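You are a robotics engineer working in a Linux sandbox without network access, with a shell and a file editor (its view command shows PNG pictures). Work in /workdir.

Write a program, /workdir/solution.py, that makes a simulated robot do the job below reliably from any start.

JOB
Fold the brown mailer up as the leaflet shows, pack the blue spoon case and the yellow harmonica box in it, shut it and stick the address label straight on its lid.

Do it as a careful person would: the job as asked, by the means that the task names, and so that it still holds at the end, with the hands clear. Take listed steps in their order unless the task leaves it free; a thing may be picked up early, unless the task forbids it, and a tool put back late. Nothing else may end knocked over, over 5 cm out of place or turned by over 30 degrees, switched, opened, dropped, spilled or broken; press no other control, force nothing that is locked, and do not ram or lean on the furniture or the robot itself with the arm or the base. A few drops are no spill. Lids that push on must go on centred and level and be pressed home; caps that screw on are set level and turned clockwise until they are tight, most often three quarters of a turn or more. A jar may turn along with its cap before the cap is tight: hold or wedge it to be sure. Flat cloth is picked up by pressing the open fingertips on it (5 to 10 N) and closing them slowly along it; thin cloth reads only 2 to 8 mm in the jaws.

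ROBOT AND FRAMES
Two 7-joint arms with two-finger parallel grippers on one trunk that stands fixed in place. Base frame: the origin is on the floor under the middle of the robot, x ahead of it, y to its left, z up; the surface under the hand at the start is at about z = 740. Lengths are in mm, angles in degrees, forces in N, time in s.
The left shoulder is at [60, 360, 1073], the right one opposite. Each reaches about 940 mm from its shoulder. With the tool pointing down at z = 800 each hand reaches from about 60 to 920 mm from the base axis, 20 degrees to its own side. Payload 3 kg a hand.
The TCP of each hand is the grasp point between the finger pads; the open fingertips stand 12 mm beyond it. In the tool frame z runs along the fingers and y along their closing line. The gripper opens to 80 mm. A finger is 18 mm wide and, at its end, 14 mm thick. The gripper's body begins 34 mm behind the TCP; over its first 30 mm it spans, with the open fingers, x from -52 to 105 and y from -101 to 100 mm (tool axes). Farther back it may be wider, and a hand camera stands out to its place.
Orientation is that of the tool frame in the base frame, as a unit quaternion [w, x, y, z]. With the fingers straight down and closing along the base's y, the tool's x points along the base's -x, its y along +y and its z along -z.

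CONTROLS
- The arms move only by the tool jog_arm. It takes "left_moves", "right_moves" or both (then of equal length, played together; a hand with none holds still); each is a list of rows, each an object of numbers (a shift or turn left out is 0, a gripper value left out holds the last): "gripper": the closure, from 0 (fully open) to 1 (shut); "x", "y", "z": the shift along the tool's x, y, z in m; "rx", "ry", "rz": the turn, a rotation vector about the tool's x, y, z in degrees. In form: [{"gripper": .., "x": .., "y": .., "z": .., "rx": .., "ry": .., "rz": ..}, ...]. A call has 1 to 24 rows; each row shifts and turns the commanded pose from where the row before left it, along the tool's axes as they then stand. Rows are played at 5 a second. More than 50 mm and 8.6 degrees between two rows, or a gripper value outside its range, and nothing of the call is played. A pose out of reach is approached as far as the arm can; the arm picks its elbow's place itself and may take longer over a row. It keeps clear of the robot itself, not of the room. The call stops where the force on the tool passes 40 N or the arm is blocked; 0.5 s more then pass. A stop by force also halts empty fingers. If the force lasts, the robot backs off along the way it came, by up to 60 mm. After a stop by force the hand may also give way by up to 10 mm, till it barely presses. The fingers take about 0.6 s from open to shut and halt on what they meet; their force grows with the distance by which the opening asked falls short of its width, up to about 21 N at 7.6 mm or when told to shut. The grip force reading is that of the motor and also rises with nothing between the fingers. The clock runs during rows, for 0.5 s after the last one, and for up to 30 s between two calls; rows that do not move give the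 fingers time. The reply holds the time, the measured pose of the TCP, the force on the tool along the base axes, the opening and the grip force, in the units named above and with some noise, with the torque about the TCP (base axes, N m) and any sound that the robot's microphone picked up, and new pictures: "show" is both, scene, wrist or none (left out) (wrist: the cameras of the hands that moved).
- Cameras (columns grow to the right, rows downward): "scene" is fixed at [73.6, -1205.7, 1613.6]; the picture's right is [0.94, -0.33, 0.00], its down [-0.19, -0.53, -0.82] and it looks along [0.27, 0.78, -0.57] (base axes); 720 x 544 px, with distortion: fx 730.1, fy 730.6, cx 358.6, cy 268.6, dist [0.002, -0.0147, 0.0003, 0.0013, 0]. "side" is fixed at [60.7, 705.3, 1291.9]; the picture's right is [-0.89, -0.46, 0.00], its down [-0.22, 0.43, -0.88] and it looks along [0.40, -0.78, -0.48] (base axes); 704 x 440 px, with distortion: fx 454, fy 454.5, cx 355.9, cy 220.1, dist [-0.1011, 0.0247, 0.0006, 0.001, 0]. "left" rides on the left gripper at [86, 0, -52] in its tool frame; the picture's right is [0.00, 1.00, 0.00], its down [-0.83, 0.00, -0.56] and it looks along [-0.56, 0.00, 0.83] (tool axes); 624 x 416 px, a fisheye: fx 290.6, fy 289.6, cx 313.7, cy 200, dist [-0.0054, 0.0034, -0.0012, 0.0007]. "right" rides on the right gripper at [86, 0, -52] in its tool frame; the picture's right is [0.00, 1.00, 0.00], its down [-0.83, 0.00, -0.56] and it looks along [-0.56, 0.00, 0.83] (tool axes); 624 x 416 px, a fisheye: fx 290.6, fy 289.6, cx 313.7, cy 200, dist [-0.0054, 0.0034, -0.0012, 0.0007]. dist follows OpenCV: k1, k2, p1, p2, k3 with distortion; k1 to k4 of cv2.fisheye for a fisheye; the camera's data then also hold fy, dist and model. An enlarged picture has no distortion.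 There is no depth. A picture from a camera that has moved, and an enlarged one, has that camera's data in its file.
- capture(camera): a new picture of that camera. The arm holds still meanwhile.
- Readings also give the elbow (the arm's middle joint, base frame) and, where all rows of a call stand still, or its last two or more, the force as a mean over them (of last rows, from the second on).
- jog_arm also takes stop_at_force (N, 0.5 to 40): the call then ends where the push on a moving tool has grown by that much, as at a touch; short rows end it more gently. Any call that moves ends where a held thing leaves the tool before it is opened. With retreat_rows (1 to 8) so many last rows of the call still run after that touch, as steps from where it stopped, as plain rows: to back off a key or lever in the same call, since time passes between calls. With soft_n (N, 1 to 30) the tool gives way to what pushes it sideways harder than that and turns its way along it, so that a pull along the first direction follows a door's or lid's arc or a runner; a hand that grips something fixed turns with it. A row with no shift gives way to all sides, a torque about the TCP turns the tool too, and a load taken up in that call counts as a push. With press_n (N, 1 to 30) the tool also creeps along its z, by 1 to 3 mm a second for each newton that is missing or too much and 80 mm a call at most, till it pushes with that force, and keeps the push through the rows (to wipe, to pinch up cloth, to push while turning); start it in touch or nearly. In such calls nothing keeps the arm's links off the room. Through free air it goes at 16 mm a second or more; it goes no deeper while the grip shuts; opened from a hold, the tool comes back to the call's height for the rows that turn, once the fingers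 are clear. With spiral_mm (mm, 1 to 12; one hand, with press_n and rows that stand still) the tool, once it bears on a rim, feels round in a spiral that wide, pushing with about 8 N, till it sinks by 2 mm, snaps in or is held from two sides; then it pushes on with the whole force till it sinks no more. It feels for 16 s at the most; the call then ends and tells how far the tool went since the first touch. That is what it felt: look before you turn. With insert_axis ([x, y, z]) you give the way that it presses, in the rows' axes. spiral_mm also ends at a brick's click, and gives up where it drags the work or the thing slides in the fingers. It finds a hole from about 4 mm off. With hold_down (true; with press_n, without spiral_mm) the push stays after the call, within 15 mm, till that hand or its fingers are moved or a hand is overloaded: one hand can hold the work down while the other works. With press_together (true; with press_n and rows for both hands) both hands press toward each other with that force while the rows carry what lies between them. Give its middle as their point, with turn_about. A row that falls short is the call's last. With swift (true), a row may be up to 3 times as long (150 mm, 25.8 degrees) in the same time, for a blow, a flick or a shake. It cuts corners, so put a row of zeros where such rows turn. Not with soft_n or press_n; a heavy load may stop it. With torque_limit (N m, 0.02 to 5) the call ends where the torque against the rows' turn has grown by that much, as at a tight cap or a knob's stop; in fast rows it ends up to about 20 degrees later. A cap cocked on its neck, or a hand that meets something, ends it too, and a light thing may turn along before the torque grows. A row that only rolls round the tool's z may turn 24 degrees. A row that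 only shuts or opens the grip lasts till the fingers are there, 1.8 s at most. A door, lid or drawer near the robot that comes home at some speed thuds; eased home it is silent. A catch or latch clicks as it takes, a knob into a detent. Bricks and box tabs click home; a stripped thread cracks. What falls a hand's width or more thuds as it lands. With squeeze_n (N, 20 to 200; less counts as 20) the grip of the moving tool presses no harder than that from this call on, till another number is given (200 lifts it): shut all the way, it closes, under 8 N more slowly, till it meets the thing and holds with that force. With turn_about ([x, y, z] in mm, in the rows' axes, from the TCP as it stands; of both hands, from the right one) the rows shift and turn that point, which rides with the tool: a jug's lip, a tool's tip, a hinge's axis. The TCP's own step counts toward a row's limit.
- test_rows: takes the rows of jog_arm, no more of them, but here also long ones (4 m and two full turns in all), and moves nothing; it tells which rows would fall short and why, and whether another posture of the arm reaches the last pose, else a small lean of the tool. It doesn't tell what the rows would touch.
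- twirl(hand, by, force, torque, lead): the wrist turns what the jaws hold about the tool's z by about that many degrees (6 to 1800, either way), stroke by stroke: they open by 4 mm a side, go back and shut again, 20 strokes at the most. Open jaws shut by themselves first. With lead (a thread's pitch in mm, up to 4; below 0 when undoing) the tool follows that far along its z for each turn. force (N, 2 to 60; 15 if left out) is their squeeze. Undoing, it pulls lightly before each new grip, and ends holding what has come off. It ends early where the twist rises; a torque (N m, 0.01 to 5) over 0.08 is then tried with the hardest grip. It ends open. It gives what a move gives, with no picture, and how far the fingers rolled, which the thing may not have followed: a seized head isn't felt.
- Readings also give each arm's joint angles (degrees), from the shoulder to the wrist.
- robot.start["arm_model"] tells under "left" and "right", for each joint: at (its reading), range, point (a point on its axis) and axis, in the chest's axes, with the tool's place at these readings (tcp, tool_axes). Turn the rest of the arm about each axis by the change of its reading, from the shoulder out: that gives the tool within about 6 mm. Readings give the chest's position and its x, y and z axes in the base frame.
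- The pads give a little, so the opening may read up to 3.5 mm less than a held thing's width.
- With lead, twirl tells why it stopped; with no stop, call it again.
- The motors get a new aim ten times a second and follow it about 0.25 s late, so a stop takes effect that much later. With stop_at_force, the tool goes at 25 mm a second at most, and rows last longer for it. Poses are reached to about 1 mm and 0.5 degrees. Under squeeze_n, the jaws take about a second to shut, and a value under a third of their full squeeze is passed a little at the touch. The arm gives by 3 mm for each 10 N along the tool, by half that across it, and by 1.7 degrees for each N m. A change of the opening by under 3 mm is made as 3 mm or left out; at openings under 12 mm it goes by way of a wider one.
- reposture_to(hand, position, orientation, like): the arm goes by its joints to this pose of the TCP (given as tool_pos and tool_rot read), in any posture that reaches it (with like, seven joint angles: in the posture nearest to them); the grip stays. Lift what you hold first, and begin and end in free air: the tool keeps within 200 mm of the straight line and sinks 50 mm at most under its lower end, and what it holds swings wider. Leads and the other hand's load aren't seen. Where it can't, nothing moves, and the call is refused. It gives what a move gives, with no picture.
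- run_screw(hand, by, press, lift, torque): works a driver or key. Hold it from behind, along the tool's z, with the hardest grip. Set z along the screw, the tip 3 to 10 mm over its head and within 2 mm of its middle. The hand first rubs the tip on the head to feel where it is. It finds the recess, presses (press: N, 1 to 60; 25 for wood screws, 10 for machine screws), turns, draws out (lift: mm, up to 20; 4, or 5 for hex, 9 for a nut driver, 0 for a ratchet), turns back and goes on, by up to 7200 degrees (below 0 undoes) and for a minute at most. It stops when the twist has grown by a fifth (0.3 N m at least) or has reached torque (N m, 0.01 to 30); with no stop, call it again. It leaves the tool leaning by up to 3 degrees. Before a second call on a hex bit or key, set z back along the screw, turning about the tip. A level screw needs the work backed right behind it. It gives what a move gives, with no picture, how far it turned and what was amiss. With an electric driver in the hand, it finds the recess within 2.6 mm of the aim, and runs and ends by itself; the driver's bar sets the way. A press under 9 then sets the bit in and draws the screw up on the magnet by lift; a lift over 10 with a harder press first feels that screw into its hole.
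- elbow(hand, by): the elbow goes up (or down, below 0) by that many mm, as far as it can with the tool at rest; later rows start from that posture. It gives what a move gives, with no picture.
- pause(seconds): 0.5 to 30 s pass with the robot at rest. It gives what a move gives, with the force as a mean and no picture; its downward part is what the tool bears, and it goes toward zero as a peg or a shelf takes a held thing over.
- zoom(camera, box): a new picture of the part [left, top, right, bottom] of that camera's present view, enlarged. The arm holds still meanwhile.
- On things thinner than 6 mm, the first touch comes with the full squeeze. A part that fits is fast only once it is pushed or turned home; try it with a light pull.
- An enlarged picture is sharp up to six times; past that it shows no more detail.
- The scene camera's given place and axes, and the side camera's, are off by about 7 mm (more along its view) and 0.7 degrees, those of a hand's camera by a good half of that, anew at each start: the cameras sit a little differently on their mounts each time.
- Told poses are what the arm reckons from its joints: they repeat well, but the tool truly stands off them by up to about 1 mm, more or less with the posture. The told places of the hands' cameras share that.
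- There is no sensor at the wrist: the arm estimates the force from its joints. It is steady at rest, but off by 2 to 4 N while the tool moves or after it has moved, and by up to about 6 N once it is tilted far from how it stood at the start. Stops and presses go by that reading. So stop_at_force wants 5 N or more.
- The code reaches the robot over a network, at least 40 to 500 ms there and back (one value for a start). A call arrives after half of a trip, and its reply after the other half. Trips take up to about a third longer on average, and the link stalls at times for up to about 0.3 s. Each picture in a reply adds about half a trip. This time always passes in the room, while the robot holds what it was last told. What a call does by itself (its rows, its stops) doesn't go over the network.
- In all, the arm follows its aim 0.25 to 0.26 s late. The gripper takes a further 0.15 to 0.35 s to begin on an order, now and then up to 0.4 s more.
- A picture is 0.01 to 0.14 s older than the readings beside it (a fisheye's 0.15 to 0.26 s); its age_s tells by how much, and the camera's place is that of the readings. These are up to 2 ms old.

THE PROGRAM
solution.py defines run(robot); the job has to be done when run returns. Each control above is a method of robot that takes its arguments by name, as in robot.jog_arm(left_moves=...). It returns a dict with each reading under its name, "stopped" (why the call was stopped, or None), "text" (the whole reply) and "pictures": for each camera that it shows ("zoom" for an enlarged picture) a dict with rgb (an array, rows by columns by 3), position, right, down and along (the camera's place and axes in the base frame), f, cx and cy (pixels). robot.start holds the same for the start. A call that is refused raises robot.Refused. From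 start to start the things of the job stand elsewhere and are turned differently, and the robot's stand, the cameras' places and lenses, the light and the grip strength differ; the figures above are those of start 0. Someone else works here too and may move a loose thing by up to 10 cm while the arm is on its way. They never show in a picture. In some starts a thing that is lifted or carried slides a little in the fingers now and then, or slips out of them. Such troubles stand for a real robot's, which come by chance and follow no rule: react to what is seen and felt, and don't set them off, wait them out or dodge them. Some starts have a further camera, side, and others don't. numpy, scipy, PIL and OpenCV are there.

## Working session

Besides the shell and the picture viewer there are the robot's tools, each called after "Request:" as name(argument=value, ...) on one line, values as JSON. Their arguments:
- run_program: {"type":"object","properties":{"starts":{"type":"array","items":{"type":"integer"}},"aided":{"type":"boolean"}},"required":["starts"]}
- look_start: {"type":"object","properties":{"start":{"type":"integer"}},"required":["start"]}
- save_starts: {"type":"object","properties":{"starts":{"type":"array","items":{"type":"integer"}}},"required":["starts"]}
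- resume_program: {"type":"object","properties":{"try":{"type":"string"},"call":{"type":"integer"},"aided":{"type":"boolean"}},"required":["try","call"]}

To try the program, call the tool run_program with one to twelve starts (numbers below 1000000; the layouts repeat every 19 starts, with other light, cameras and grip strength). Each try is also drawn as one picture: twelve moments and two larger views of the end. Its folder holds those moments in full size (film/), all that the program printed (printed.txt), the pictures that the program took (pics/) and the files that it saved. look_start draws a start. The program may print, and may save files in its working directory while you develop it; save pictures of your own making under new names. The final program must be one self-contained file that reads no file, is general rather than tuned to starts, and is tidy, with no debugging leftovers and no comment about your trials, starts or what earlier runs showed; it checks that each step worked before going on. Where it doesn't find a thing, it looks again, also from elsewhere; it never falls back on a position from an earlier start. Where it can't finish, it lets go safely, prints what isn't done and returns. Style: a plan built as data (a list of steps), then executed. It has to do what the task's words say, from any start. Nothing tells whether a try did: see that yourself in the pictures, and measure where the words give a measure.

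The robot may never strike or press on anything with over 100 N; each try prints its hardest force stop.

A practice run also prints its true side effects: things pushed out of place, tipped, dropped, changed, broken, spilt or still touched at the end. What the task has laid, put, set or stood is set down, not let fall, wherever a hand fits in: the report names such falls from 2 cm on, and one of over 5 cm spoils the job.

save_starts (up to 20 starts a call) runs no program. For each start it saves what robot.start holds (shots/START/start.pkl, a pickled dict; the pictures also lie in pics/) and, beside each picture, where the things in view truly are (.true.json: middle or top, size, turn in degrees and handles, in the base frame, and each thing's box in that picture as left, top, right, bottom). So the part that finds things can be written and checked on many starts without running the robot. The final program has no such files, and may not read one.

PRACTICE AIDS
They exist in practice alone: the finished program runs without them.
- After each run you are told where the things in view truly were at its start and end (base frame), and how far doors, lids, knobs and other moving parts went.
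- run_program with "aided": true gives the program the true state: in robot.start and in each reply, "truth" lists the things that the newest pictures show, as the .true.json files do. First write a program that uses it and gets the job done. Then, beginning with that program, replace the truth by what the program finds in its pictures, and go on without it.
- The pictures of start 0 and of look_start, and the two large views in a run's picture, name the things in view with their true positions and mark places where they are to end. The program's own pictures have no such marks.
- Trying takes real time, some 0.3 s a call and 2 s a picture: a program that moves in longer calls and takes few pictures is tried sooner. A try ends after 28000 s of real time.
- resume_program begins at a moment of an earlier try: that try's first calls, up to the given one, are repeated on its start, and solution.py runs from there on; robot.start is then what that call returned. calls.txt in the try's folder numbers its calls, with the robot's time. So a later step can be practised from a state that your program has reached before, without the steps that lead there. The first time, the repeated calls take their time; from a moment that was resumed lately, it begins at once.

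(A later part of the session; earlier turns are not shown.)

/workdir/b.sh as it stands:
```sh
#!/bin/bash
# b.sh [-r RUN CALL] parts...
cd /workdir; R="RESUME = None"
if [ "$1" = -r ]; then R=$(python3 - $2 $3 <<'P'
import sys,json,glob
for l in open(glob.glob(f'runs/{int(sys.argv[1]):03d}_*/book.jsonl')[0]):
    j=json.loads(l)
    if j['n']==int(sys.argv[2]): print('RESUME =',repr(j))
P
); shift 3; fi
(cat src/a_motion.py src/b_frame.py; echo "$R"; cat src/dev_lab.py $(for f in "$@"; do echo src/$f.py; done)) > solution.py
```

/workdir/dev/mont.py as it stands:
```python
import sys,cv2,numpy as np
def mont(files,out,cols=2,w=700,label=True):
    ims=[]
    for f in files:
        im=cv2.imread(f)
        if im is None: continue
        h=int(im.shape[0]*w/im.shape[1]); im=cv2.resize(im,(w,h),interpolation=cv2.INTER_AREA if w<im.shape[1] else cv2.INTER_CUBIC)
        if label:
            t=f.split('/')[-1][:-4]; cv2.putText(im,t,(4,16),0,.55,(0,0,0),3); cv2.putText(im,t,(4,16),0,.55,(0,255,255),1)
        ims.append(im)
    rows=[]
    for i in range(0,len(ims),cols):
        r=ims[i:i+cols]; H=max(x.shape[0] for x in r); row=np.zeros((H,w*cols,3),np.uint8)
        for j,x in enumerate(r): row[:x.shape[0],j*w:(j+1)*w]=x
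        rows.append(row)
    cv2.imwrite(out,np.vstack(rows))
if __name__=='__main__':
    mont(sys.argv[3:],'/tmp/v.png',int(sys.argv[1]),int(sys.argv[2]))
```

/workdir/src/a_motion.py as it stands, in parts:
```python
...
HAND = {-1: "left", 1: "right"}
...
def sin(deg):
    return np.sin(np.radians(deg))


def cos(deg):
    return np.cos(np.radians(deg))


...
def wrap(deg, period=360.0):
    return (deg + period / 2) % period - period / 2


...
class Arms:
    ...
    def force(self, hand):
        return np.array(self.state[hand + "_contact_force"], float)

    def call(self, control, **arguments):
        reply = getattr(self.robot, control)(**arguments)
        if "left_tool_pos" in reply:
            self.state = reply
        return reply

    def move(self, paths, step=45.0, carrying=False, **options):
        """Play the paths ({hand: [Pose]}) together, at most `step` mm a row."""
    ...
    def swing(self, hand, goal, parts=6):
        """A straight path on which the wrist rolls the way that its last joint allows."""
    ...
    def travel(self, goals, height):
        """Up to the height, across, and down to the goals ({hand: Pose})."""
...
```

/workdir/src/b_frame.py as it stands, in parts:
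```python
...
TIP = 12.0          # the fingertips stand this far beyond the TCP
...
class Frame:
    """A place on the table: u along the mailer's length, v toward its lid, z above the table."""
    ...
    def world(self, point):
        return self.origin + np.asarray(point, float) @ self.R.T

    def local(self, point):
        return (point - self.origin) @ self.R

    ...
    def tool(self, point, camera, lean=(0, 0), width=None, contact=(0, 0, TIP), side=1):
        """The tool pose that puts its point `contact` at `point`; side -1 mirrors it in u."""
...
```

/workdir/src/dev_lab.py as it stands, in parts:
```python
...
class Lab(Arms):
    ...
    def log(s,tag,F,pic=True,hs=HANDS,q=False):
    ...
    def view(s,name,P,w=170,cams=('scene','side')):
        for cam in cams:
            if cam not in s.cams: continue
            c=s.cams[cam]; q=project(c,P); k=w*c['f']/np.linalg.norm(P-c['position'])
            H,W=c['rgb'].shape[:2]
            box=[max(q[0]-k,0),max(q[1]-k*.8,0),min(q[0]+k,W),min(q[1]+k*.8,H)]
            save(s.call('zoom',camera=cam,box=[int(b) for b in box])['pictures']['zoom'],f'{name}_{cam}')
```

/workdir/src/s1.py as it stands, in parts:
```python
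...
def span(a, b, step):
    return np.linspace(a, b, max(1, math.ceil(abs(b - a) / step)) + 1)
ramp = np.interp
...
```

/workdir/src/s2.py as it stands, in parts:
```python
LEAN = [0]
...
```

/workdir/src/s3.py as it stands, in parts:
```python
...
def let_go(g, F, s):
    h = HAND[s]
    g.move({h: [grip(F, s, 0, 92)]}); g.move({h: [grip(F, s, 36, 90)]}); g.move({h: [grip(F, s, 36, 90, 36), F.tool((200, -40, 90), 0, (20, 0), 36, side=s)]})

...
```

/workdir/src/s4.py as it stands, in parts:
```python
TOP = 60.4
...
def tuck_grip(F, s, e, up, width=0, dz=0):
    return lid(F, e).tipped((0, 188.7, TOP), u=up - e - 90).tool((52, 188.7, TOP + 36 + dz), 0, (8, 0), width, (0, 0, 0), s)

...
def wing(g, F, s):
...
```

```bash
cd /workdir; cat > src/s5.py <<'E'
def side_hold(F, s, dz=0):
    return F.tool((104.7, -10, 61.8 + dz), 0, (35, 0), 60, (-3, 0, TIP), s)

def hold_side(g, F, s, n=9):
    h = HAND[s]
    g.travel({h: side_hold(F, s, 30)}, 860); g.call('elbow', hand=h, by=200)
    g.move({h: [side_hold(F, s, 5)]}, step=8); f0 = g.force(h)[2]; dz = -2
    g.move({h: [side_hold(F, s, dz)]}, step=1.5); g.log('touch', F, 0)
    dz += (g.force(h)[2] - f0 - n) / 3.3
    g.move({h: [side_hold(F, s, dz)]}, step=1); g.log('held', F, q=True)

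def drop_tuck(g, F, s, e0=5):
    h = HAND[s]
    g.move({h: [tuck_grip(F, s, e, 92) for e in span(e0, 25, 5)]})
    g.move({h: [tuck_grip(F, s, 25, 92, 50)]}); g.move({h: [tuck_grip(F, s, 25, 92, 50, 50), F.tool((200, 140, 170), 0, (20, 0), 0, side=s)]}); g.log('loose', F)

def take_tuck(g, F, s):
    h = HAND[s]
    g.travel({h: tuck_grip(F, s, 25, 92, 60, 50)}, 950)
    g.move({h: [tuck_grip(F, s, 25, 92, 60)]}, step=15); g.move({h: [tuck_grip(F, s, 25, 92)]})
    g.move({h: [tuck_grip(F, s, e, 90) for e in span(25, 5, 5)]}); g.log('tuck', F, q=True)

def show(g, F, name):
    t = g.truth[name]; print('   ', name, F.local(np.array(t['centre'], float)), round(wrap(t['yaw'] - F.yaw, 180)), t['tilt'])

def pack(g, F, name, v):
    t = g.truth[name]; L, W, H = t['size']; h = 'left'
    T = Frame(*t['centre'][:2], 120 + wrap(t['yaw'] - 120, 180)); top = 5 + H
    P = lambda z, w: T.tool((0, 0, z), 0, (0, 0), w)
    g.travel({h: P(top + 20, W + 22)}, 900); g.move({h: [P(top - 12, W + 22)]}, step=12); g.move({h: [P(top - 12, 0)]}); g.log('got', F, 0, q=True)
    Q = lambda z, w, v=v: F.tool((0, v, z), 180, (0, 0), w)
    g.move({h: [P(top + 10, 0)]}, step=10); g.travel({h: Q(85, 0)}, 850); g.log('over', F, q=True)
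    g.move({h: [Q(40, 0)]}, step=10); g.move({h: [Q(17.5, 0)]}, step=5); g.log('down', F); g.view(name[:4], F.world((0, 30, 50)), 200)
    g.move({h: [Q(17.5, W + 5)]}); g.move({h: [Q(34, W + 5)]}, step=8); g.move({h: [Q(100, W + 5)]}, step=15); g.log('put', F); show(g, F, name)

def shove(g, F, a, b):
    h = 'left'; Q = lambda v, z: F.tool((0, v - 9, z), -90, (0, 0), 50, side=-1)
    g.travel({h: Q(a - 8, 70)}, 840); g.move({h: [Q(a - 8, 19)]}, step=10); g.move({h: [Q(b, 19)]}, step=4); g.log('shoved', F, q=True)
    g.move({h: [Q(b - 6, 19), Q(b - 6, 100)]}, step=15); g.log('up', F)
E
cat > src/t7.py <<'E'
def run(robot):
    g = Lab(robot); F = Frame(470, 0, -90); LEAN[0] = 10
    drop_tuck(g, F, -1); let_go(g, F, 1); hold_side(g, F, 1)
    pack(g, F, 'blue spoon case', 7); shove(g, F, -14, 11); show(g, F, 'blue spoon case')
    pack(g, F, 'yellow harmonica box', -13); show(g, F, 'blue spoon case')
    g.view('packed', F.world((0, 30, 50)), 200)
    take_tuck(g, F, -1); g.move({'right': [side_hold(F, 1, 40)]}, step=15); g.log('off', F)
    wing(g, F, 1); drop_tuck(g, F, -1); take_tuck(g, F, 1); wing(g, F, -1)
    g.move({'right': [tuck_grip(F, 1, e, 92) for e in span(5, 25, 5)]}); hold_side(g, F, -1)
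E
./b.sh -r 57 244 s1 s2 s3 s4 s5 t7
```

```text
(no output)
```

Request:
resume_program(try="057_start10", call=244, aided=true)

```text
start 10: the program crashed; ended at 463 s after 42 calls; force stops 0; side effects: sold box right roll is still touched; picture: runs/058_start10/film.png
truly, at the start (base frame, mm): brown mailer middle [423.0, 22.0, 741.0], turned -108.0 degrees; blue spoon case middle [384.0, 392.0, 756.0], turned -146.0 degrees; brown mailer inside top [426.0, 20.0, 743.0], turned -108.0 degrees; yellow harmonica box middle [429.0, 317.0, 757.0], turned -153.0 degrees; address label middle [398.0, -409.0, 815.0], turned -118.0 degrees; sold tray middle [406.0, 354.0, 745.0], turned -149.0 degrees; mailer leaflet middle [856.0, -1.0, 873.0], turned -94.0 degrees; brown mailer tuck flap middle [683.0, -63.0, 741.0], turned to -0.0 degrees (shut 90.0, open 0.0); brown mailer right lid wing middle [566.0, -144.0, 741.0], turned to 0.0 degrees (shut 90.0, open 0.0); brown mailer left inner wall middle [484.0, 210.0, 741.0], turned to 0.0 degrees (shut 90.0, open 0.0); brown mailer lid middle [599.0, -35.0, 741.0], turned to 0.0 degrees (shut 90.0, open 0.0); brown mailer left wall top middle [474.0, 179.0, 741.0], turned to 0.0 degrees (shut 90.0, open 0.0); brown mailer left outer wall middle [463.0, 148.0, 741.0], turned to 0.0 degrees (shut 90.0, open 0.0); brown mailer left front ear middle [374.0, 172.0, 741.0], turned to -0.0 degrees (shut 90.0, open 0.0); brown mailer right back ear middle [471.0, -129.0, 741.0], turned to 0.0 degrees (shut 90.0, open 0.0); brown mailer back wall middle [512.0, -7.0, 741.0], turned to -0.0 degrees (shut 90.0, open 0.0)
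truly, at the end (base frame, mm): brown mailer middle [472.0, 3.0, 741.0], turned -90.0 degrees; blue spoon case middle [501.0, 1.0, 754.0], turned -92.0 degrees; brown mailer inside top [476.0, 3.0, 743.0], turned -90.0 degrees; yellow harmonica box middle [429.0, 317.0, 757.0], turned -153.0 degrees; address label middle [398.0, -409.0, 815.0], turned -118.0 degrees; brown mailer right wall top middle [472.0, -97.0, 801.0], turned to 81.2 degrees (shut 90.0, open 0.0); brown mailer right outer wall middle [472.0, -100.0, 771.0], turned to 89.6 degrees (shut 90.0, open 0.0); brown mailer right inner wall middle [472.0, -93.0, 773.0], turned to 98.0 degrees (shut 90.0, open 0.0); brown mailer right back ear middle [508.0, -97.0, 770.0], turned to 89.6 degrees (shut 90.0, open 0.0); brown mailer front wall middle [408.0, 3.0, 771.0], turned to 90.6 degrees (shut 90.0, open 0.0); brown mailer back wall middle [536.0, 3.0, 771.0], turned to 89.7 degrees (shut 90.0, open 0.0); brown mailer left wall top middle [472.0, 104.0, 801.0], turned to 89.2 degrees (shut 90.0, open 0.0); brown mailer right lid wing middle [596.0, -110.0, 825.0], turned to -1.2 degrees (shut 90.0, open 0.0); brown mailer lid middle [594.0, 3.0, 825.0], turned to -67.1 degrees (shut 90.0, open 0.0); brown mailer left inner wall middle [472.0, 100.0, 772.0], turned to 90.1 degrees (shut 90.0, open 0.0); brown mailer left outer wall middle [472.0, 107.0, 771.0], turned to 89.5 degrees (shut 90.0, open 0.0)
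truly, parts that move: brown mailer tuck flap turns from 90 (shut) to 0 (open) degrees: -0 at the start, -0 to 113.2 on the way, 64.4 at the end; brown mailer right lid wing turns from 90 (shut) to 0 (open) degrees: 0 at the start, -1.3 to 0 on the way, -1.2 at the end; brown mailer left inner wall turns from 90 (shut) to 0 (open) degrees: 0 at the start, 0 to 90.1 on the way, 90.1 at the end; brown mailer lid turns from 90 (shut) to 0 (open) degrees: 0 at the start, -111 to 0 on the way, -67.1 at the end; brown mailer left wall top turns from 90 (shut) to 0 (open) degrees: 0 at the start, 0 to 89.3 on the way, 89.2 at the end; brown mailer left outer wall turns from 90 (shut) to 0 (open) degrees: 0 at the start, 0 to 89.5 on the way, 89.5 at the end; brown mailer left front ear turns from 90 (shut) to 0 (open) degrees: -0 at the start, -0 to 89.6 on the way, 89.6 at the end; brown mailer right back ear turns from 90 (shut) to 0 (open) degrees: 0 at the start, 0 to 89.6 on the way, 89.6 at the end
[249] loose  L[-202.7 139.8 180.8] F[2 -3 -2] w0 R[75.2 -64.6 48.1] F[1 0 2] w3 box[0 0 2] -90 0 tfla=64 lid=-65 bwal=90
[256] touch  L[-202.3 139.9 180.7] F[0 -2 0] w0 R[113.2 -10.3 69.7] F[1 2 3] w60 box[0 0 1] -90 0 fwal=91
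[259] held   L[-202.3 139.8 180.8] F[0 -2 0] w0 q[35  16 -24 123  39  44 -107] R[113.2 -10.3 69.5] F[1 1 10] w60 q[21  18  7 141  84  28 -141] box[0 0 1] -90 0 
[262] got   L[-390.6 -85.4  27.3] F[1 0 0] w42 q[11  16  -5 163  45  2 -185] R[113.8 -9.9 69. ] F[0 0 11] w60 q[21  18  7 141  84  28 -141] box[0 1 1] -90 0 
[266] over   L[2.2 6.8 97.5] F[0 0 0] w42 q[58 24 -16 127 13 31 -58] R[114.2 -9.7 68.7] F[1 2 6] w60 q[21  18  7 141  84  28 -141] box[-1 1 1] -90 0 
[270] down   L[2.  6.5 30.3] F[0 -1 2] w42 R[114.2 -9.7 68.7] F[1 1 7] w60 box[-1 1 1] -90 0 lid=-86
[277] put   L[1.1  5.9 111.5] F[1 -1 -1] w46 R[114.2 -9.7 68.7] F[0 2 6] w60 box[-1 1 1] -90 0 lid=-69
    blue spoon case [ 1.  7. 14.] 0 0
[282] shoved  L[-1.1 0.4 29.8] F[-7 -5 0] w50 q[68 34 -23 126 32 23 16] R[116.3 -8.3 67.3] F[6 5 2] w60 q[20  19  7 141  83  30 -141] box[-3 2 1] -90 0 
[285] up    L[2.1 -4.4 111.9] F[1 0 0] w50 R[113.3 -10.  67.3] F[2 0 3] w60 box[-3 2 1] -90 0 lid=-67
    blue spoon case [-1. 31. 14.] -2 0
  TEXT[286] left hand out of reach, approached as far as the arm can: row 2 (row 2: the arm would meet the other arm; short by 14.0 mm and 0.0 degrees)
Traceback (most recent call last):
  File "solution.py", line 483, in run
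    pack(g, F, 'yellow harmonica box', -13); show(g, F, 'blue spoon case')
    ~~~~^^^^^^^^^^^^^^^^^^^^^^^^^^^^^^^^^^^
  File "solution.py", line 469, in pack
    g.travel({h: P(top + 20, W + 22)}, 900); g.move({h: [P(top - 12, W + 22)]}, step=12); g.move({h: [P(top - 12, 0)]}); g.log('got', F, 0, q=True)
    ~~~~~~~~^^^^^^^^^^^^^^^^^^^^^^^^^^^^^^^
  File "solution.py", line 147, in travel
    self.move(paths)
    ~~~~~~~~~^^^^^^^
  File "solution.py", line 100, in move
    raise Trouble(why or "an arm fell short of its pose")
<run_path>.Trouble: an arm fell short of its pose
```

```bash
cd /workdir; python3 - <<'E'
s=open('src/s5.py').read()
s=s.replace("Q = lambda v, z: F.tool((0, v - 9, z), -90, (0, 0), 50, side=-1)","Q = lambda v, z: F.tool((0, v - 14, z), 180, (0, 0), 0)")
s=s.replace("g.travel({h: Q(a - 8, 70)}, 840); g.move({h: [Q(a - 8, 19)]}, step=10)","g.move({h: [Q(a - 4, 90), Q(a - 4, 70)]}); g.move({h: [Q(a - 4, 19)]}, step=10)")
open('src/s5.py','w').write(s)
s=open('src/t7.py').read()
s=s.replace("    drop_tuck(g, F, -1); let_go(g, F, 1); hold_side(g, F, 1)\n    pack(g, F, 'blue spoon case', 7); shove","    shove")
open('src/t7.py','w').write(s)
E
./b.sh -r 58 275 s1 s2 s3 s4 s5 t7; sed -n 273,278p runs/058_start10/calls.txt
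```

```text
273 443.7 s jog_arm
274 445.2 s jog_arm
275 447.1 s jog_arm
276 447.5 s capture
277 448.0 s capture
278 451.9 s jog_arm
```

Request:
resume_program(try="058_start10", call=275, aided=true)

```text
start 10: the program ran to its end; ended at 589 s after 96 calls; force stops 0; side effects: sold box flap is still touched; sold box left side is still touched; sold box left roll is still touched; picture: runs/059_start10/film.png
truly, at the start (base frame, mm): brown mailer middle [423.0, 22.0, 741.0], turned -108.0 degrees; blue spoon case middle [384.0, 392.0, 756.0], turned -146.0 degrees; brown mailer inside top [426.0, 20.0, 743.0], turned -108.0 degrees; yellow harmonica box middle [429.0, 317.0, 757.0], turned -153.0 degrees; address label middle [398.0, -409.0, 815.0], turned -118.0 degrees; sold tray middle [406.0, 354.0, 745.0], turned -149.0 degrees; mailer leaflet middle [856.0, -1.0, 873.0], turned -94.0 degrees; brown mailer tuck flap middle [683.0, -63.0, 741.0], turned to -0.0 degrees (shut 90.0, open 0.0); brown mailer right lid wing middle [566.0, -144.0, 741.0], turned to 0.0 degrees (shut 90.0, open 0.0); brown mailer left inner wall middle [484.0, 210.0, 741.0], turned to 0.0 degrees (shut 90.0, open 0.0); brown mailer lid middle [599.0, -35.0, 741.0], turned to 0.0 degrees (shut 90.0, open 0.0); brown mailer left wall top middle [474.0, 179.0, 741.0], turned to 0.0 degrees (shut 90.0, open 0.0); brown mailer left outer wall middle [463.0, 148.0, 741.0], turned to 0.0 degrees (shut 90.0, open 0.0); brown mailer left front ear middle [374.0, 172.0, 741.0], turned to -0.0 degrees (shut 90.0, open 0.0); brown mailer right back ear middle [471.0, -129.0, 741.0], turned to 0.0 degrees (shut 90.0, open 0.0); brown mailer back wall middle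 [512.0, -7.0, 741.0], turned to -0.0 degrees (shut 90.0, open 0.0)
truly, at the end (base frame, mm): brown mailer middle [470.0, -5.0, 742.0], turned -90.0 degrees; blue spoon case middle [499.0, -8.0, 754.0], turned -88.0 degrees; brown mailer inside top [474.0, -5.0, 743.0], turned -90.0 degrees; yellow harmonica box middle [455.0, -15.0, 755.0], turned 94.0 degrees; address label middle [398.0, -409.0, 815.0], turned -118.0 degrees; brown mailer left wall top middle [470.0, 95.0, 801.0], turned to 89.0 degrees (shut 90.0, open 0.0); brown mailer left outer wall middle [470.0, 98.0, 771.0], turned to 89.5 degrees (shut 90.0, open 0.0); brown mailer left inner wall middle [470.0, 91.0, 772.0], turned to 90.3 degrees (shut 90.0, open 0.0); brown mailer tuck flap middle [646.0, -5.0, 879.0], turned to 66.9 degrees (shut 90.0, open 0.0); brown mailer right lid wing middle [583.0, -95.0, 847.0], turned to 95.5 degrees (shut 90.0, open 0.0); brown mailer lid middle [591.0, -5.0, 827.0], turned to -64.5 degrees (shut 90.0, open 0.0); brown mailer left lid wing middle [583.0, 85.0, 847.0], turned to 95.7 degrees (shut 90.0, open 0.0); brown mailer front wall middle [405.0, -5.0, 771.0], turned to 89.5 degrees (shut 90.0, open 0.0); brown mailer back wall middle [534.0, -5.0, 771.0], turned to 89.5 degrees (shut 90.0, open 0.0); brown mailer right back ear middle [506.0, -105.0, 770.0], turned to 89.6 degrees (shut 90.0, open 0.0); brown mailer right wall top middle [470.0, -105.0, 801.0], turned to 80.7 degrees (shut 90.0, open 0.0)
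truly, parts that move: brown mailer tuck flap turns from 90 (shut) to 0 (open) degrees: -0 at the start, -0 to 85.8 on the way, 66.9 at the end; brown mailer right lid wing turns from 90 (shut) to 0 (open) degrees: 0 at the start, -1.3 to 162 on the way, 95.5 at the end; brown mailer left inner wall turns from 90 (shut) to 0 (open) degrees: 0 at the start, 0 to 90.3 on the way, 90.3 at the end; brown mailer lid turns from 90 (shut) to 0 (open) degrees: 0 at the start, -86.7 to 0 on the way, -64.5 at the end; brown mailer left wall top turns from 90 (shut) to 0 (open) degrees: 0 at the start, 0 to 89.3 on the way, 89 at the end; brown mailer left outer wall turns from 90 (shut) to 0 (open) degrees: 0 at the start, 0 to 89.5 on the way, 89.5 at the end; brown mailer left front ear turns from 90 (shut) to 0 (open) degrees: -0 at the start, -0 to -0 on the way, -0 at the end; brown mailer right back ear turns from 90 (shut) to 0 (open) degrees: 0 at the start, 0 to 90.1 on the way, 89.6 at the end
9 29 -54] R[113.7 -9.6 67. ] F[0 2 1] w60 q[21  19  7 141  84  28 -142] box[-6 11 1] -94 0 
[294] down   L[1.5 -12.5 37.8] F[-5 -3 16] w34 R[113.5 -9.8 67.2] F[0 2 2] w60 box[-6 9 1] -94 0 lid=-66 fwal=89
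[301] put   L[1.3 -14.3 112.1] F[0 0 -2] w39 R[113.6 -9.6 67. ] F[0 0 1] w60 box[-6 4 1] -94 0 
    yellow harmonica box [  3. -13.  15.] 0 0
    blue spoon case [-2. 31. 14.] -3 0
[309] tuck   L[-50.8 188.2 107.6] F[-3 -1 1] w3 q[37 37 -12 101 22 41 -80] R[114.2 -9.7 67.4] F[3 1 3] w60 q[21  19  8 141  84  28 -142] box[-2 -2 2] -92 0 tfla=85 lid=-85 bwal=90 rwtop=81
[312] off   L[-49.9 187.6 107.6] F[-1 -2 1] w3 R[113.3 -10.2 110.9] F[1 1 2] w60 box[4 -2 2] -90 0 lid=-84
[317] below  L[-52.9 188.4 106.9] F[-5 0 0] w3 q[37 37 -12 101 22 41 -79] R[144.6 143.4 50.6] F[9 0 0] w0 q[15  34  3 118  70  32 -137] box[1 -1 2] -90 0 
[320] 45    L[-49.5 187.5 107.7] F[-1 -1 3] w3 R[135.4 139.  98.7] F[-1 2 0] w0 box[4 -2 2] -90 0 rlwin=50
[323] 120   L[-49.8 188. 106.9] F[-1 1 0] w3 R[84.7 138. 110.5] F[2 1 2] w0 box[4 -2 2] -90 0 rlwin=127
[327] 160   L[-49.6 187.9 106.9] F[1 -1 0] w3 q[37 37 -12 101 22 41 -79] R[64.5 139.5 94.1] F[-1 1 2] w0 q[22 31  6 116 -2 27 -62] box[5 -2 2] -90 0 rlwin=162
[332] free   L[-49.5 187.7 107.2] F[-1 -1 0] w3 R[171.8 134. 156. ] F[0 1 3] w0 box[5 -2 2] -90 0 rlwin=96
[337] loose  L[-201.2 140.1 181. ] F[1 0 0] w0 R[172.4 134.4 156.1] F[-2 3 0] w0 box[4 -1 1] -90 0 tfla=64 lid=-64
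[343] tuck   L[-201.4 140.2 181. ] F[0 0 -2] w0 q[27  16 -15 123  36  43 -104] R[50.3 188. 109.6] F[0 1 1] w3 q[6 39 23 101 -11 39 -59] box[5 -1 1] -90 0 tfla=85 lid=-84
[348] below  L[-139.  143.2  49.2] F[-1 -2 1] w0 q[20  34  -2 118  73  34 -138] R[50.3 188. 109.1] F[1 1 2] w3 q[6 39 23 101 -11 39 -59] box[5 -1 2] -90 0 
[351] 45    L[-133.6 139.  97.5] F[0 -1 -1] w0 R[50.3 188.1 109.4] F[0 -1 4] w3 box[5 -1 2] -90 0 llwin=40
[354] 120   L[-82.7 137.8 109.8] F[-2 0 2] w0 R[50.2 187.9 109.1] F[1 -1 2] w3 box[6 -1 1] -90 0 llwin=119
[358] 160   L[-62.7 139.  92.4] F[-1 0 2] w0 q[38 31 -9 116 15 28 -73] R[50.4 188.2 109.1] F[0 0 3] w3 q[6 39 23 101 -11 39 -59] box[6 -1 1] -90 0 llwin=162
[363] free   L[-170.5 134.  153.4] F[0 1 0] w0 R[50.5 188.3 109.1] F[1 1 2] w3 box[6 -1 2] -90 0 llwin=96
[368] touch  L[-111.6 -10.3  68.3] F[2 -2 1] w60 R[50.7 176. 150.6] F[0 1 0] w3 box[5 0 1] -90 0 tfla=67 lid=-64
[371] held   L[-111.7 -10.3  68.1] F[1 -3 5] w60 q[ 4  20  25 141  81  23 -141] R[50.6 176. 150.7] F[0 1 2] w3 q[5 32 24 106 -10 39 -58] box[5 0 1] -90 0
```

```bash
cd /workdir; head -12 runs/059_start10/printed.txt; python3 dev/mont.py 2 600 runs/059_start10/yell_*.png runs/059_start10/packed_*.png
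```

```text
[280] shoved  L[1.7 -3.5 31.8] F[0 -1 1] w0 q[56 32 -12 126 16 23 -60] R[113.6 -9.7 67.2] F[1 3 2] w60 q[21  19  7 141  84  28 -142] box[-6 11 2] -94 0 lid=-70 bwal=89
[283] up    L[1.3 -9.5 111.7] F[0 1 -2] w0 R[113.6 -9.6 67. ] F[0 3 1] w60 box[-6 11 1] -94 0 lid=-69
    blue spoon case [-2. 31. 14.] -2 0
[286] got   L[-315.8 -41.3  28.8] F[1 0 -1] w34 q[30 18 -15 156 38  8  5] R[113.4 -9.7 67.1] F[1 2 2] w60 q[21  19  7 141  84  28 -142] box[-6 11 1] -94 0 
[290] over   L[1.9 -13.5 96.7] F[0 1 -2] w34 q[55 21 -12 130  9 29 -54] R[113.7 -9.6 67. ] F[0 2 1] w60 q[21  19  7 141  84  28 -142] box[-6 11 1] -94 0 
[294] down   L[1.5 -12.5 37.8] F[-5 -3 16] w34 R[113.5 -9.8 67.2] F[0 2 2] w60 box[-6 9 1] -94 0 lid=-66 fwal=89
[301] put   L[1.3 -14.3 112.1] F[0 0 -2] w39 R[113.6 -9.6 67. ] F[0 0 1] w60 box[-6 4 1] -94 0 
    yellow harmonica box [  3. -13.  15.] 0 0
    blue spoon case [-2. 31. 14.] -3 0
[309] tuck   L[-50.8 188.2 107.6] F[-3 -1 1] w3 q[37 37 -12 101 22 41 -80] R[114.2 -9.7 67.4] F[3 1 3] w60 q[21  19  8 141  84  28 -142] box[-2 -2 2] -92 0 tfla=85 lid=-85 bwal=90 rwtop=81
[312] off   L[-49.9 187.6 107.6] F[-1 -2 1] w3 R[113.3 -10.2 110.9] F[1 1 2] w60 box[4 -2 2] -90 0 lid=-84
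[317] below  L[-52.9 188.4 106.9] F[-5 0 0] w3 q[37 37 -12 101 22 41 -79] R[144.6 143.4 50.6] F[9 0 0] w0 q[15  34  3 118  70  32 -137] box[1 -1 2] -90 0 
```

View /tmp/v.png

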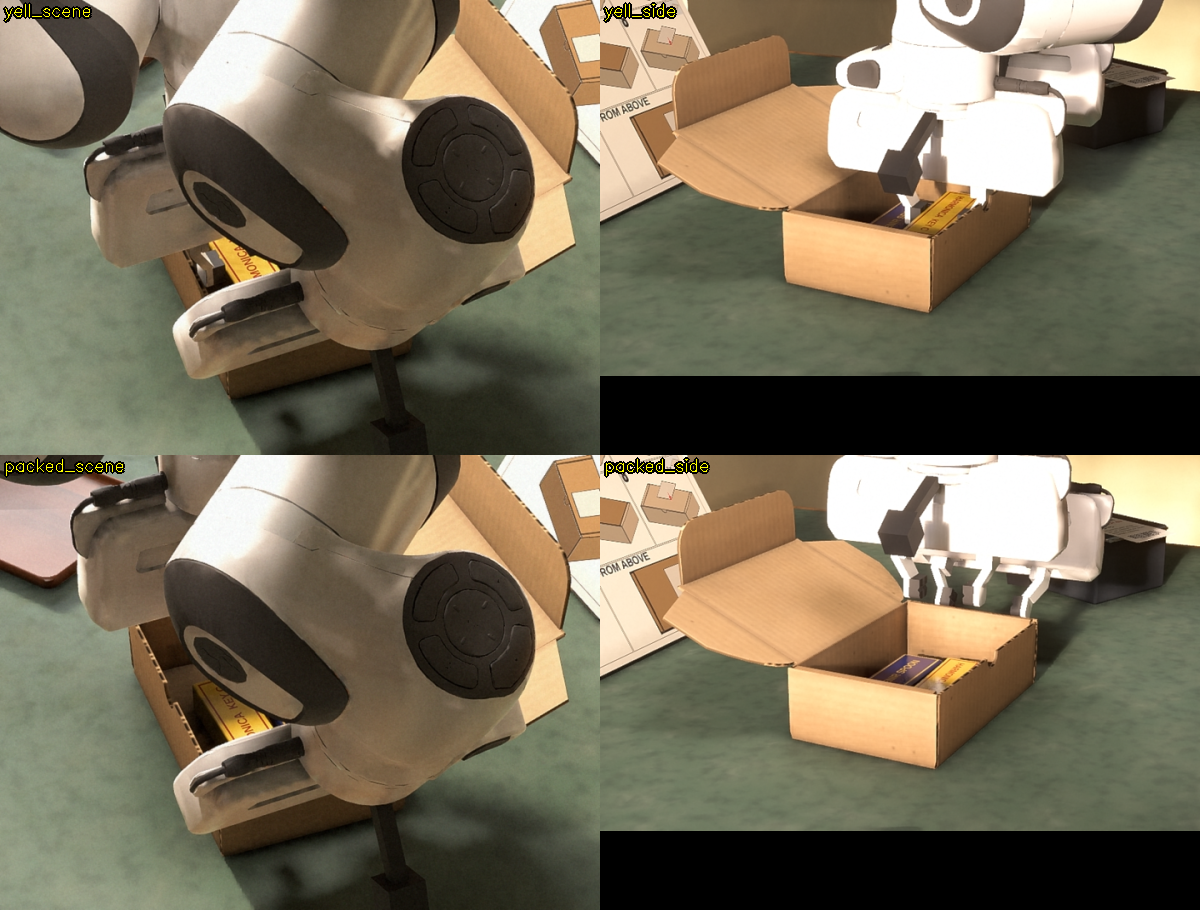

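```bash
cd /workdir; cat > src/s6.py <<'E'
def top_hold(F, s, dz=0):
    return F.tool((101, -44, 61.8 + dz), 0, (38, 0), 0, (9, 0, TIP), s)

def hold_top(g, F, s, n=9):
    h = HAND[s]
    g.travel({h: top_hold(F, s, 30)}, 830)
    g.move({h: [top_hold(F, s, 5)]}, step=8); f0 = g.force(h)[2]; dz = -2
    g.move({h: [top_hold(F, s, dz)]}, step=1.5); g.log('touch', F, 0)
    dz += (g.force(h)[2] - f0 - n) / 3.3
    g.move({h: [top_hold(F, s, dz)]}, step=1); g.log('held', F, q=True)

def lid_up(g, F, s):
    h = HAND[s]
    way = lambda a, b: [tuck_grip(F, s, e, ramp(e, [25, 100], [92, 150])) for e in span(a, b, 5)]
    g.move({h: way(25, 70)}); g.log('70', F, q=True)
    g.move({h: way(70, 100)}); g.call('pause', seconds=2); g.log('100', F, q=True)
    g.move({h: way(100, 70)}); g.log('70', F)
    g.move({h: [tuck_grip(F, s, 70, 127, 60)]}); g.move({h: [tuck_grip(F, s, 70, 127, 60, 50)]}); g.log('free', F)

def straddle(F, s, v, z, w=80, lean=0):
    return F.tool((10, v, z), 0, (5, lean), w, (0, -w / 2, TIP), s)

def on_lid(lam, r):
    return 64 - r * sin(lam) + 1.4 * cos(lam), TOP + r * cos(lam) + 1.4 * sin(lam)

def shut1(g, F, s):
    h = HAND[s]
    g.travel({h: straddle(F, s, 140, 225)}, 975)
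    g.move({h: [straddle(F, s, 140, 172)]}, step=12); g.log('behind', F, q=True)
    g.move({h: [straddle(F, s, 105, 174), straddle(F, s, *on_lid(0, 108))]}, step=6); g.log('0', F)
    g.move({h: [straddle(F, s, *on_lid(a, ramp(a, [0, 45], [108, 80]))) for a in span(0, 40, 4)]}); g.log('40', F)
    g.view('l40', F.world((0, 0, 100)), 200)

def shut2(g, F, s):
    h, o = HAND[s], HAND[-s]
    B = lambda v, z: F.tool((85, v + 14, z), 0, (38, 0), 0, side=-s)
    g.move({o: [top_hold(F, -s, 10), F.tool((150, -44, 90), 0, (38, 0), 0, side=-s)]}, step=15); g.log('alone', F)
    g.move({o: [F.tool((150, 100, 60), 0, (38, 0), 0, side=-s), B(85, 25), B(70, 25)]}, step=20); g.log('stop', F, q=True)
    S = lambda a: straddle(F, s, *on_lid(a, ramp(a, [45, 66], [80, 58])), ramp(a, [45, 64], [80, 65]))
    g.move({h: [S(a) for a in span(40, 62, 3)]}); g.log('62', F); g.view('l62', F.world((0, -20, 80)), 160)
    g.move({h: [S(a) for a in span(62, 76, 2)]}); g.log('76', F); g.view('l76', F.world((0, -20, 80)), 160)
E
cat > src/t7.py <<'E'
def run(robot):
    g = Lab(robot); F = Frame(470, -5, -90); LEAN[0] = 10
    g.move({'left': [side_hold(F, -1, 20)]}); hold_top(g, F, -1); lid_up(g, F, 1); shut1(g, F, 1); shut2(g, F, 1)
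E
./b.sh -r 59 369 s1 s2 s3 s4 s5 s6 t7; tail -4 runs/059_start10/calls.txt
```

```text
368 586.0 s jog_arm
369 587.5 s jog_arm
370 587.9 s capture
371 588.5 s capture
```

Request:
resume_program(try="059_start10", call=369, aided=true)

```text
start 10: the program crashed; ended at 643 s after 40 calls; force stops 1, the hardest at 40 N; side effects: sold box lid is still touched; sold box flap is still touched; picture: runs/060_start10/film.png
truly, at the start (base frame, mm): brown mailer middle [423.0, 22.0, 741.0], turned -108.0 degrees; blue spoon case middle [384.0, 392.0, 756.0], turned -146.0 degrees; brown mailer inside top [426.0, 20.0, 743.0], turned -108.0 degrees; yellow harmonica box middle [429.0, 317.0, 757.0], turned -153.0 degrees; address label middle [398.0, -409.0, 815.0], turned -118.0 degrees; sold tray middle [406.0, 354.0, 745.0], turned -149.0 degrees; mailer leaflet middle [856.0, -1.0, 873.0], turned -94.0 degrees; brown mailer tuck flap middle [683.0, -63.0, 741.0], turned to -0.0 degrees (shut 90.0, open 0.0); brown mailer right lid wing middle [566.0, -144.0, 741.0], turned to 0.0 degrees (shut 90.0, open 0.0); brown mailer left inner wall middle [484.0, 210.0, 741.0], turned to 0.0 degrees (shut 90.0, open 0.0); brown mailer lid middle [599.0, -35.0, 741.0], turned to 0.0 degrees (shut 90.0, open 0.0); brown mailer left wall top middle [474.0, 179.0, 741.0], turned to 0.0 degrees (shut 90.0, open 0.0); brown mailer left outer wall middle [463.0, 148.0, 741.0], turned to 0.0 degrees (shut 90.0, open 0.0); brown mailer left front ear middle [374.0, 172.0, 741.0], turned to -0.0 degrees (shut 90.0, open 0.0); brown mailer right back ear middle [471.0, -129.0, 741.0], turned to 0.0 degrees (shut 90.0, open 0.0); brown mailer back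 wall middle [512.0, -7.0, 741.0], turned to -0.0 degrees (shut 90.0, open 0.0)
truly, at the end (base frame, mm): brown mailer middle [460.0, -7.0, 741.0], turned -91.0 degrees; blue spoon case middle [491.0, -10.0, 754.0], turned -89.0 degrees; brown mailer inside top [464.0, -7.0, 743.0], turned -91.0 degrees; yellow harmonica box middle [446.0, -17.0, 755.0], turned 94.0 degrees; address label middle [398.0, -409.0, 815.0], turned -118.0 degrees; brown mailer tuck flap middle [423.0, -7.0, 889.0], turned to 74.3 degrees (shut 90.0, open 0.0); brown mailer lid middle [485.0, -8.0, 850.0], turned to 37.5 degrees (shut 90.0, open 0.0); brown mailer right lid wing middle [465.0, -97.0, 838.0], turned to 95.4 degrees (shut 90.0, open 0.0); brown mailer left inner wall middle [462.0, 89.0, 772.0], turned to 90.0 degrees (shut 90.0, open 0.0); brown mailer left outer wall middle [462.0, 96.0, 771.0], turned to 89.5 degrees (shut 90.0, open 0.0); brown mailer left wall top middle [462.0, 93.0, 801.0], turned to 89.3 degrees (shut 90.0, open 0.0); brown mailer back wall middle [524.0, -9.0, 771.0], turned to 90.3 degrees (shut 90.0, open 0.0); brown mailer left lid wing middle [469.0, 82.0, 838.0], turned to 95.5 degrees (shut 90.0, open 0.0); brown mailer front wall middle [396.0, -6.0, 771.0], turned to 89.6 degrees (shut 90.0, open 0.0); brown mailer right wall top middle [458.0, -108.0, 801.0], turned to 80.4 degrees (shut 90.0, open 0.0); brown mailer right inner wall middle [458.0, -104.0, 773.0], turned to 98.8 degrees (shut 90.0, open 0.0)
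truly, parts that move: brown mailer tuck flap turns from 90 (shut) to 0 (open) degrees: -0 at the start, -0 to 84.8 on the way, 74.3 at the end; brown mailer right lid wing turns from 90 (shut) to 0 (open) degrees: 0 at the start, -1.3 to 162 on the way, 95.4 at the end; brown mailer left inner wall turns from 90 (shut) to 0 (open) degrees: 0 at the start, 0 to 90.3 on the way, 90 at the end; brown mailer lid turns from 90 (shut) to 0 (open) degrees: 0 at the start, -85.2 to 37.8 on the way, 37.5 at the end; brown mailer left wall top turns from 90 (shut) to 0 (open) degrees: 0 at the start, 0 to 89.4 on the way, 89.3 at the end; brown mailer left outer wall turns from 90 (shut) to 0 (open) degrees: 0 at the start, 0 to 89.6 on the way, 89.5 at the end; brown mailer left front ear turns from 90 (shut) to 0 (open) degrees: -0 at the start, -0 to -0 on the way, -0 at the end; brown mailer right back ear turns from 90 (shut) to 0 (open) degrees: 0 at the start, 0 to 90.1 on the way, 89.6 at the end
   L[-98.5 -44.6 77.9] F[0 -4 10] w0 q[ 4  17  27 145  90  25 -146] R[45.3 175.8 150.7] F[0 1 2] w3 q[5 32 24 106 -10 40 -58] box[0 0 1] -90 0 
[379] 70    L[-97.6 -43.2 78.3] F[3 0 8] w0 q[ 4  17  27 144  90  25 -146] R[49.6 84.4 208.2] F[-5 1 -1] w3 q[37 11 -11 132 -82  6 14] box[2 0 2] -91 0 tfla=58 lid=-22
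[383] 100   L[-97.1 -43.7 77.9] F[6 -1 9] w0 q[ 4  17  28 144  90  25 -146] R[49.4 11.4 203.1] F[-6 2 1] w3 q[45  2  -5 144 -128  34  65] box[3 -2 2] -91 0 tfla=52 lid=7
[386] 70    L[-97.8 -43.9 77.8] F[3 -2 9] w0 R[50.6 84.5 206.8] F[-3 -1 -1] w3 box[3 -2 2] -91 0 tfla=59 lid=-23
[390] free   L[-98. -43.8 77.8] F[2 -1 9] w0 R[51.2 55.3 248. ] F[-1 2 3] w60 box[3 -2 1] -91 0 
[394] behind  L[-98.1 -43.8 77.8] F[2 -2 10] w0 q[ 4  17  27 144  90  25 -146] R[9. 100.1 185.5] F[1 0 -1] w80 q[36 20 -2 114  7 43 -62] box[3 -2 1] -91 0 tfla=60
[397] 0    L[-98.2 -43.8 77.8] F[2 -2 9] w0 R[9.5 25.6 181.4] F[0 1 1] w80 box[3 -2 1] -91 0 tfla=61 lid=-1
[400] 40    L[-98.2 -43.6 77.8] F[2 -1 9] w0 R[9.8 -28.1 138.3] F[1 2 1] w80 box[3 -2 1] -91 0 lid=37 bwal=91
[405] alone  L[-155.2 -44.8 100.3] F[1 -2 0] w0 R[9.6 -28.2 138.5] F[1 2 1] w80 box[3 -3 1] -92 0 
[408] stop   L[-89.3 83.  34.6] F[1 0 2] w0 q[ 4  35  22 123  69  25 -134] R[9.7 -28.2 138.6] F[1 1 -1] w80 q[40 12  1 137  7 28 -55] box[3 -8 1] -90 0 lid=33
  TEXT[409] stopped in row 9 (right hand): the force on the tool passed its limit at 40 N (the readings are from after the stop); the commanded pose is now the measured one
Traceback (most recent call last):
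  File "solution.py", line 522, in run
    g.move({'left': [side_hold(F, -1, 20)]}); hold_top(g, F, -1); lid_up(g, F, 1); shut1(g, F, 1); shut2(g, F, 1)
                                                                                                   ~~~~~^^^^^^^^^
  File "solution.py", line 518, in shut2
    g.move({h: [S(a) for a in span(40, 62, 3)]}); g.log('62', F); g.view('l62', F.world((0, -20, 80)), 160)
    ~~~~~~^^^^^^^^^^^^^^^^^^^^^^^^^^^^^^^^^^^^^^
  File "solution.py", line 100, in move
    raise Trouble(why or "an arm fell short of its pose")
<run_path>.Trouble: stopped in row 9 (right hand): the force on the tool passed its limit at 40 N (the readings are from after the stop); the commanded pose is now the measured one
```

```bash
cd /workdir; d=runs/060_start10; ls $d/pics | tail -8; python3 dev/mont.py 2 600 $d/l40_*.png $d/film/$(ls $d/film | tail -1)  $d/pics/$(ls $d/pics | grep side.png| tail -1); ls $d/film
```

```text
460_scene.json
460_scene.png
461_side.json
461_side.png
463_scene.json
463_scene.png
464_side.json
464_side.png
00_446s.png
01_474s.png
02_526s.png
03_554s.png
04_596s.png
05_600s.png
06_610s.png
07_615s.png
08_625s.png
09_629s.png
10_638s.png
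11_643s.png
```

View /tmp/v.png

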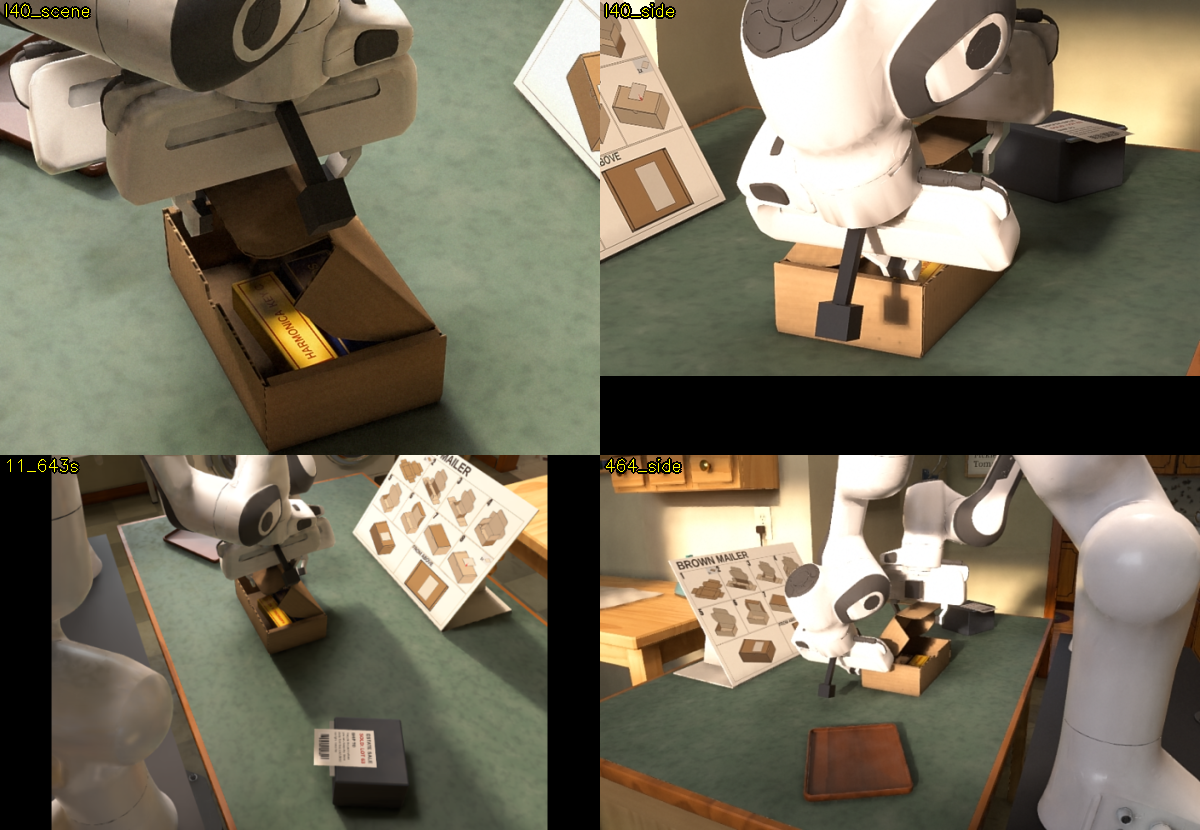

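```bash
cd /workdir; cat >> src/s6.py <<'E'

def shut2(g, F, s):
    h, o = HAND[s], HAND[-s]
    B = lambda v, z, u=20: F.tool((u, v, z), 90, (0, 36), 50, (-9, 0, TIP), -s)
    S = lambda a, w=80, d=24, lean=0: straddle(F, s, *on_lid(a, 124.7 - d / cos(a)), w, lean)
    g.move({h: [S(42), S(46)]}); g.log('46', F, 'scene')
    g.move({o: [top_hold(F, -s, 6), F.tool((150, -44, 90), 0, (38, 0), 0, side=-s)], h: [S(46), S(57)]}, step=10); g.log('alone', F)
    g.move({o: [F.tool((170, 130, 90), 0, (30, 0), 0, side=-s)]})
    g.move({o: g.swing(o, B(130, 60, 60))}); g.log('round', F, 0, q=True)
    g.move({o: [B(110, 45), B(66, 42)]}, step=10); g.log('stop', F, q=True)
    g.move({h: [S(57, w) for w in (70, 60, 52, 45)]}); g.log('57', F)
    g.move({h: [S(a, 24 * tan(a) + 7) for a in span(57, 70, 2)]}); g.log('70', F); g.view('l70', F.world((0, -20, 80)), 160)
    g.move({h: [straddle(F, s, *on_lid(a, 58), 80) for a in span(70, 86, 2)]}); g.log('86', F)
    g.move({h: [straddle(F, s, -10, 85, 20), straddle(F, s, -36, 72, 0)]}, step=20); g.log('sprung', F)
    g.move({h: [straddle(F, s, -36, 58.5, 0)]}, step=1.5); g.log('pressed', F); g.call('pause', seconds=3)
    g.move({h: [straddle(F, s, -36, 130, 0)], o: [B(110, 80)]}, step=10); g.log('free', F); g.call('pause', seconds=10); g.log('later', F)
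    g.view('shut', F.world((0, -20, 60)), 160)
tan = lambda a: sin(a) / cos(a)
E
cat > src/t7.py <<'E'
def run(robot):
    g = Lab(robot); F = Frame(468, -8, -90.5); LEAN[0] = 10
    shut2(g, F, 1)
E
./b.sh -r 60 398 s1 s2 s3 s4 s5 s6 t7; sed -n 397,400p runs/060_start10/calls.txt
```

```text
397 625.4 s capture
398 628.6 s jog_arm
399 629.0 s capture
400 629.6 s capture
```

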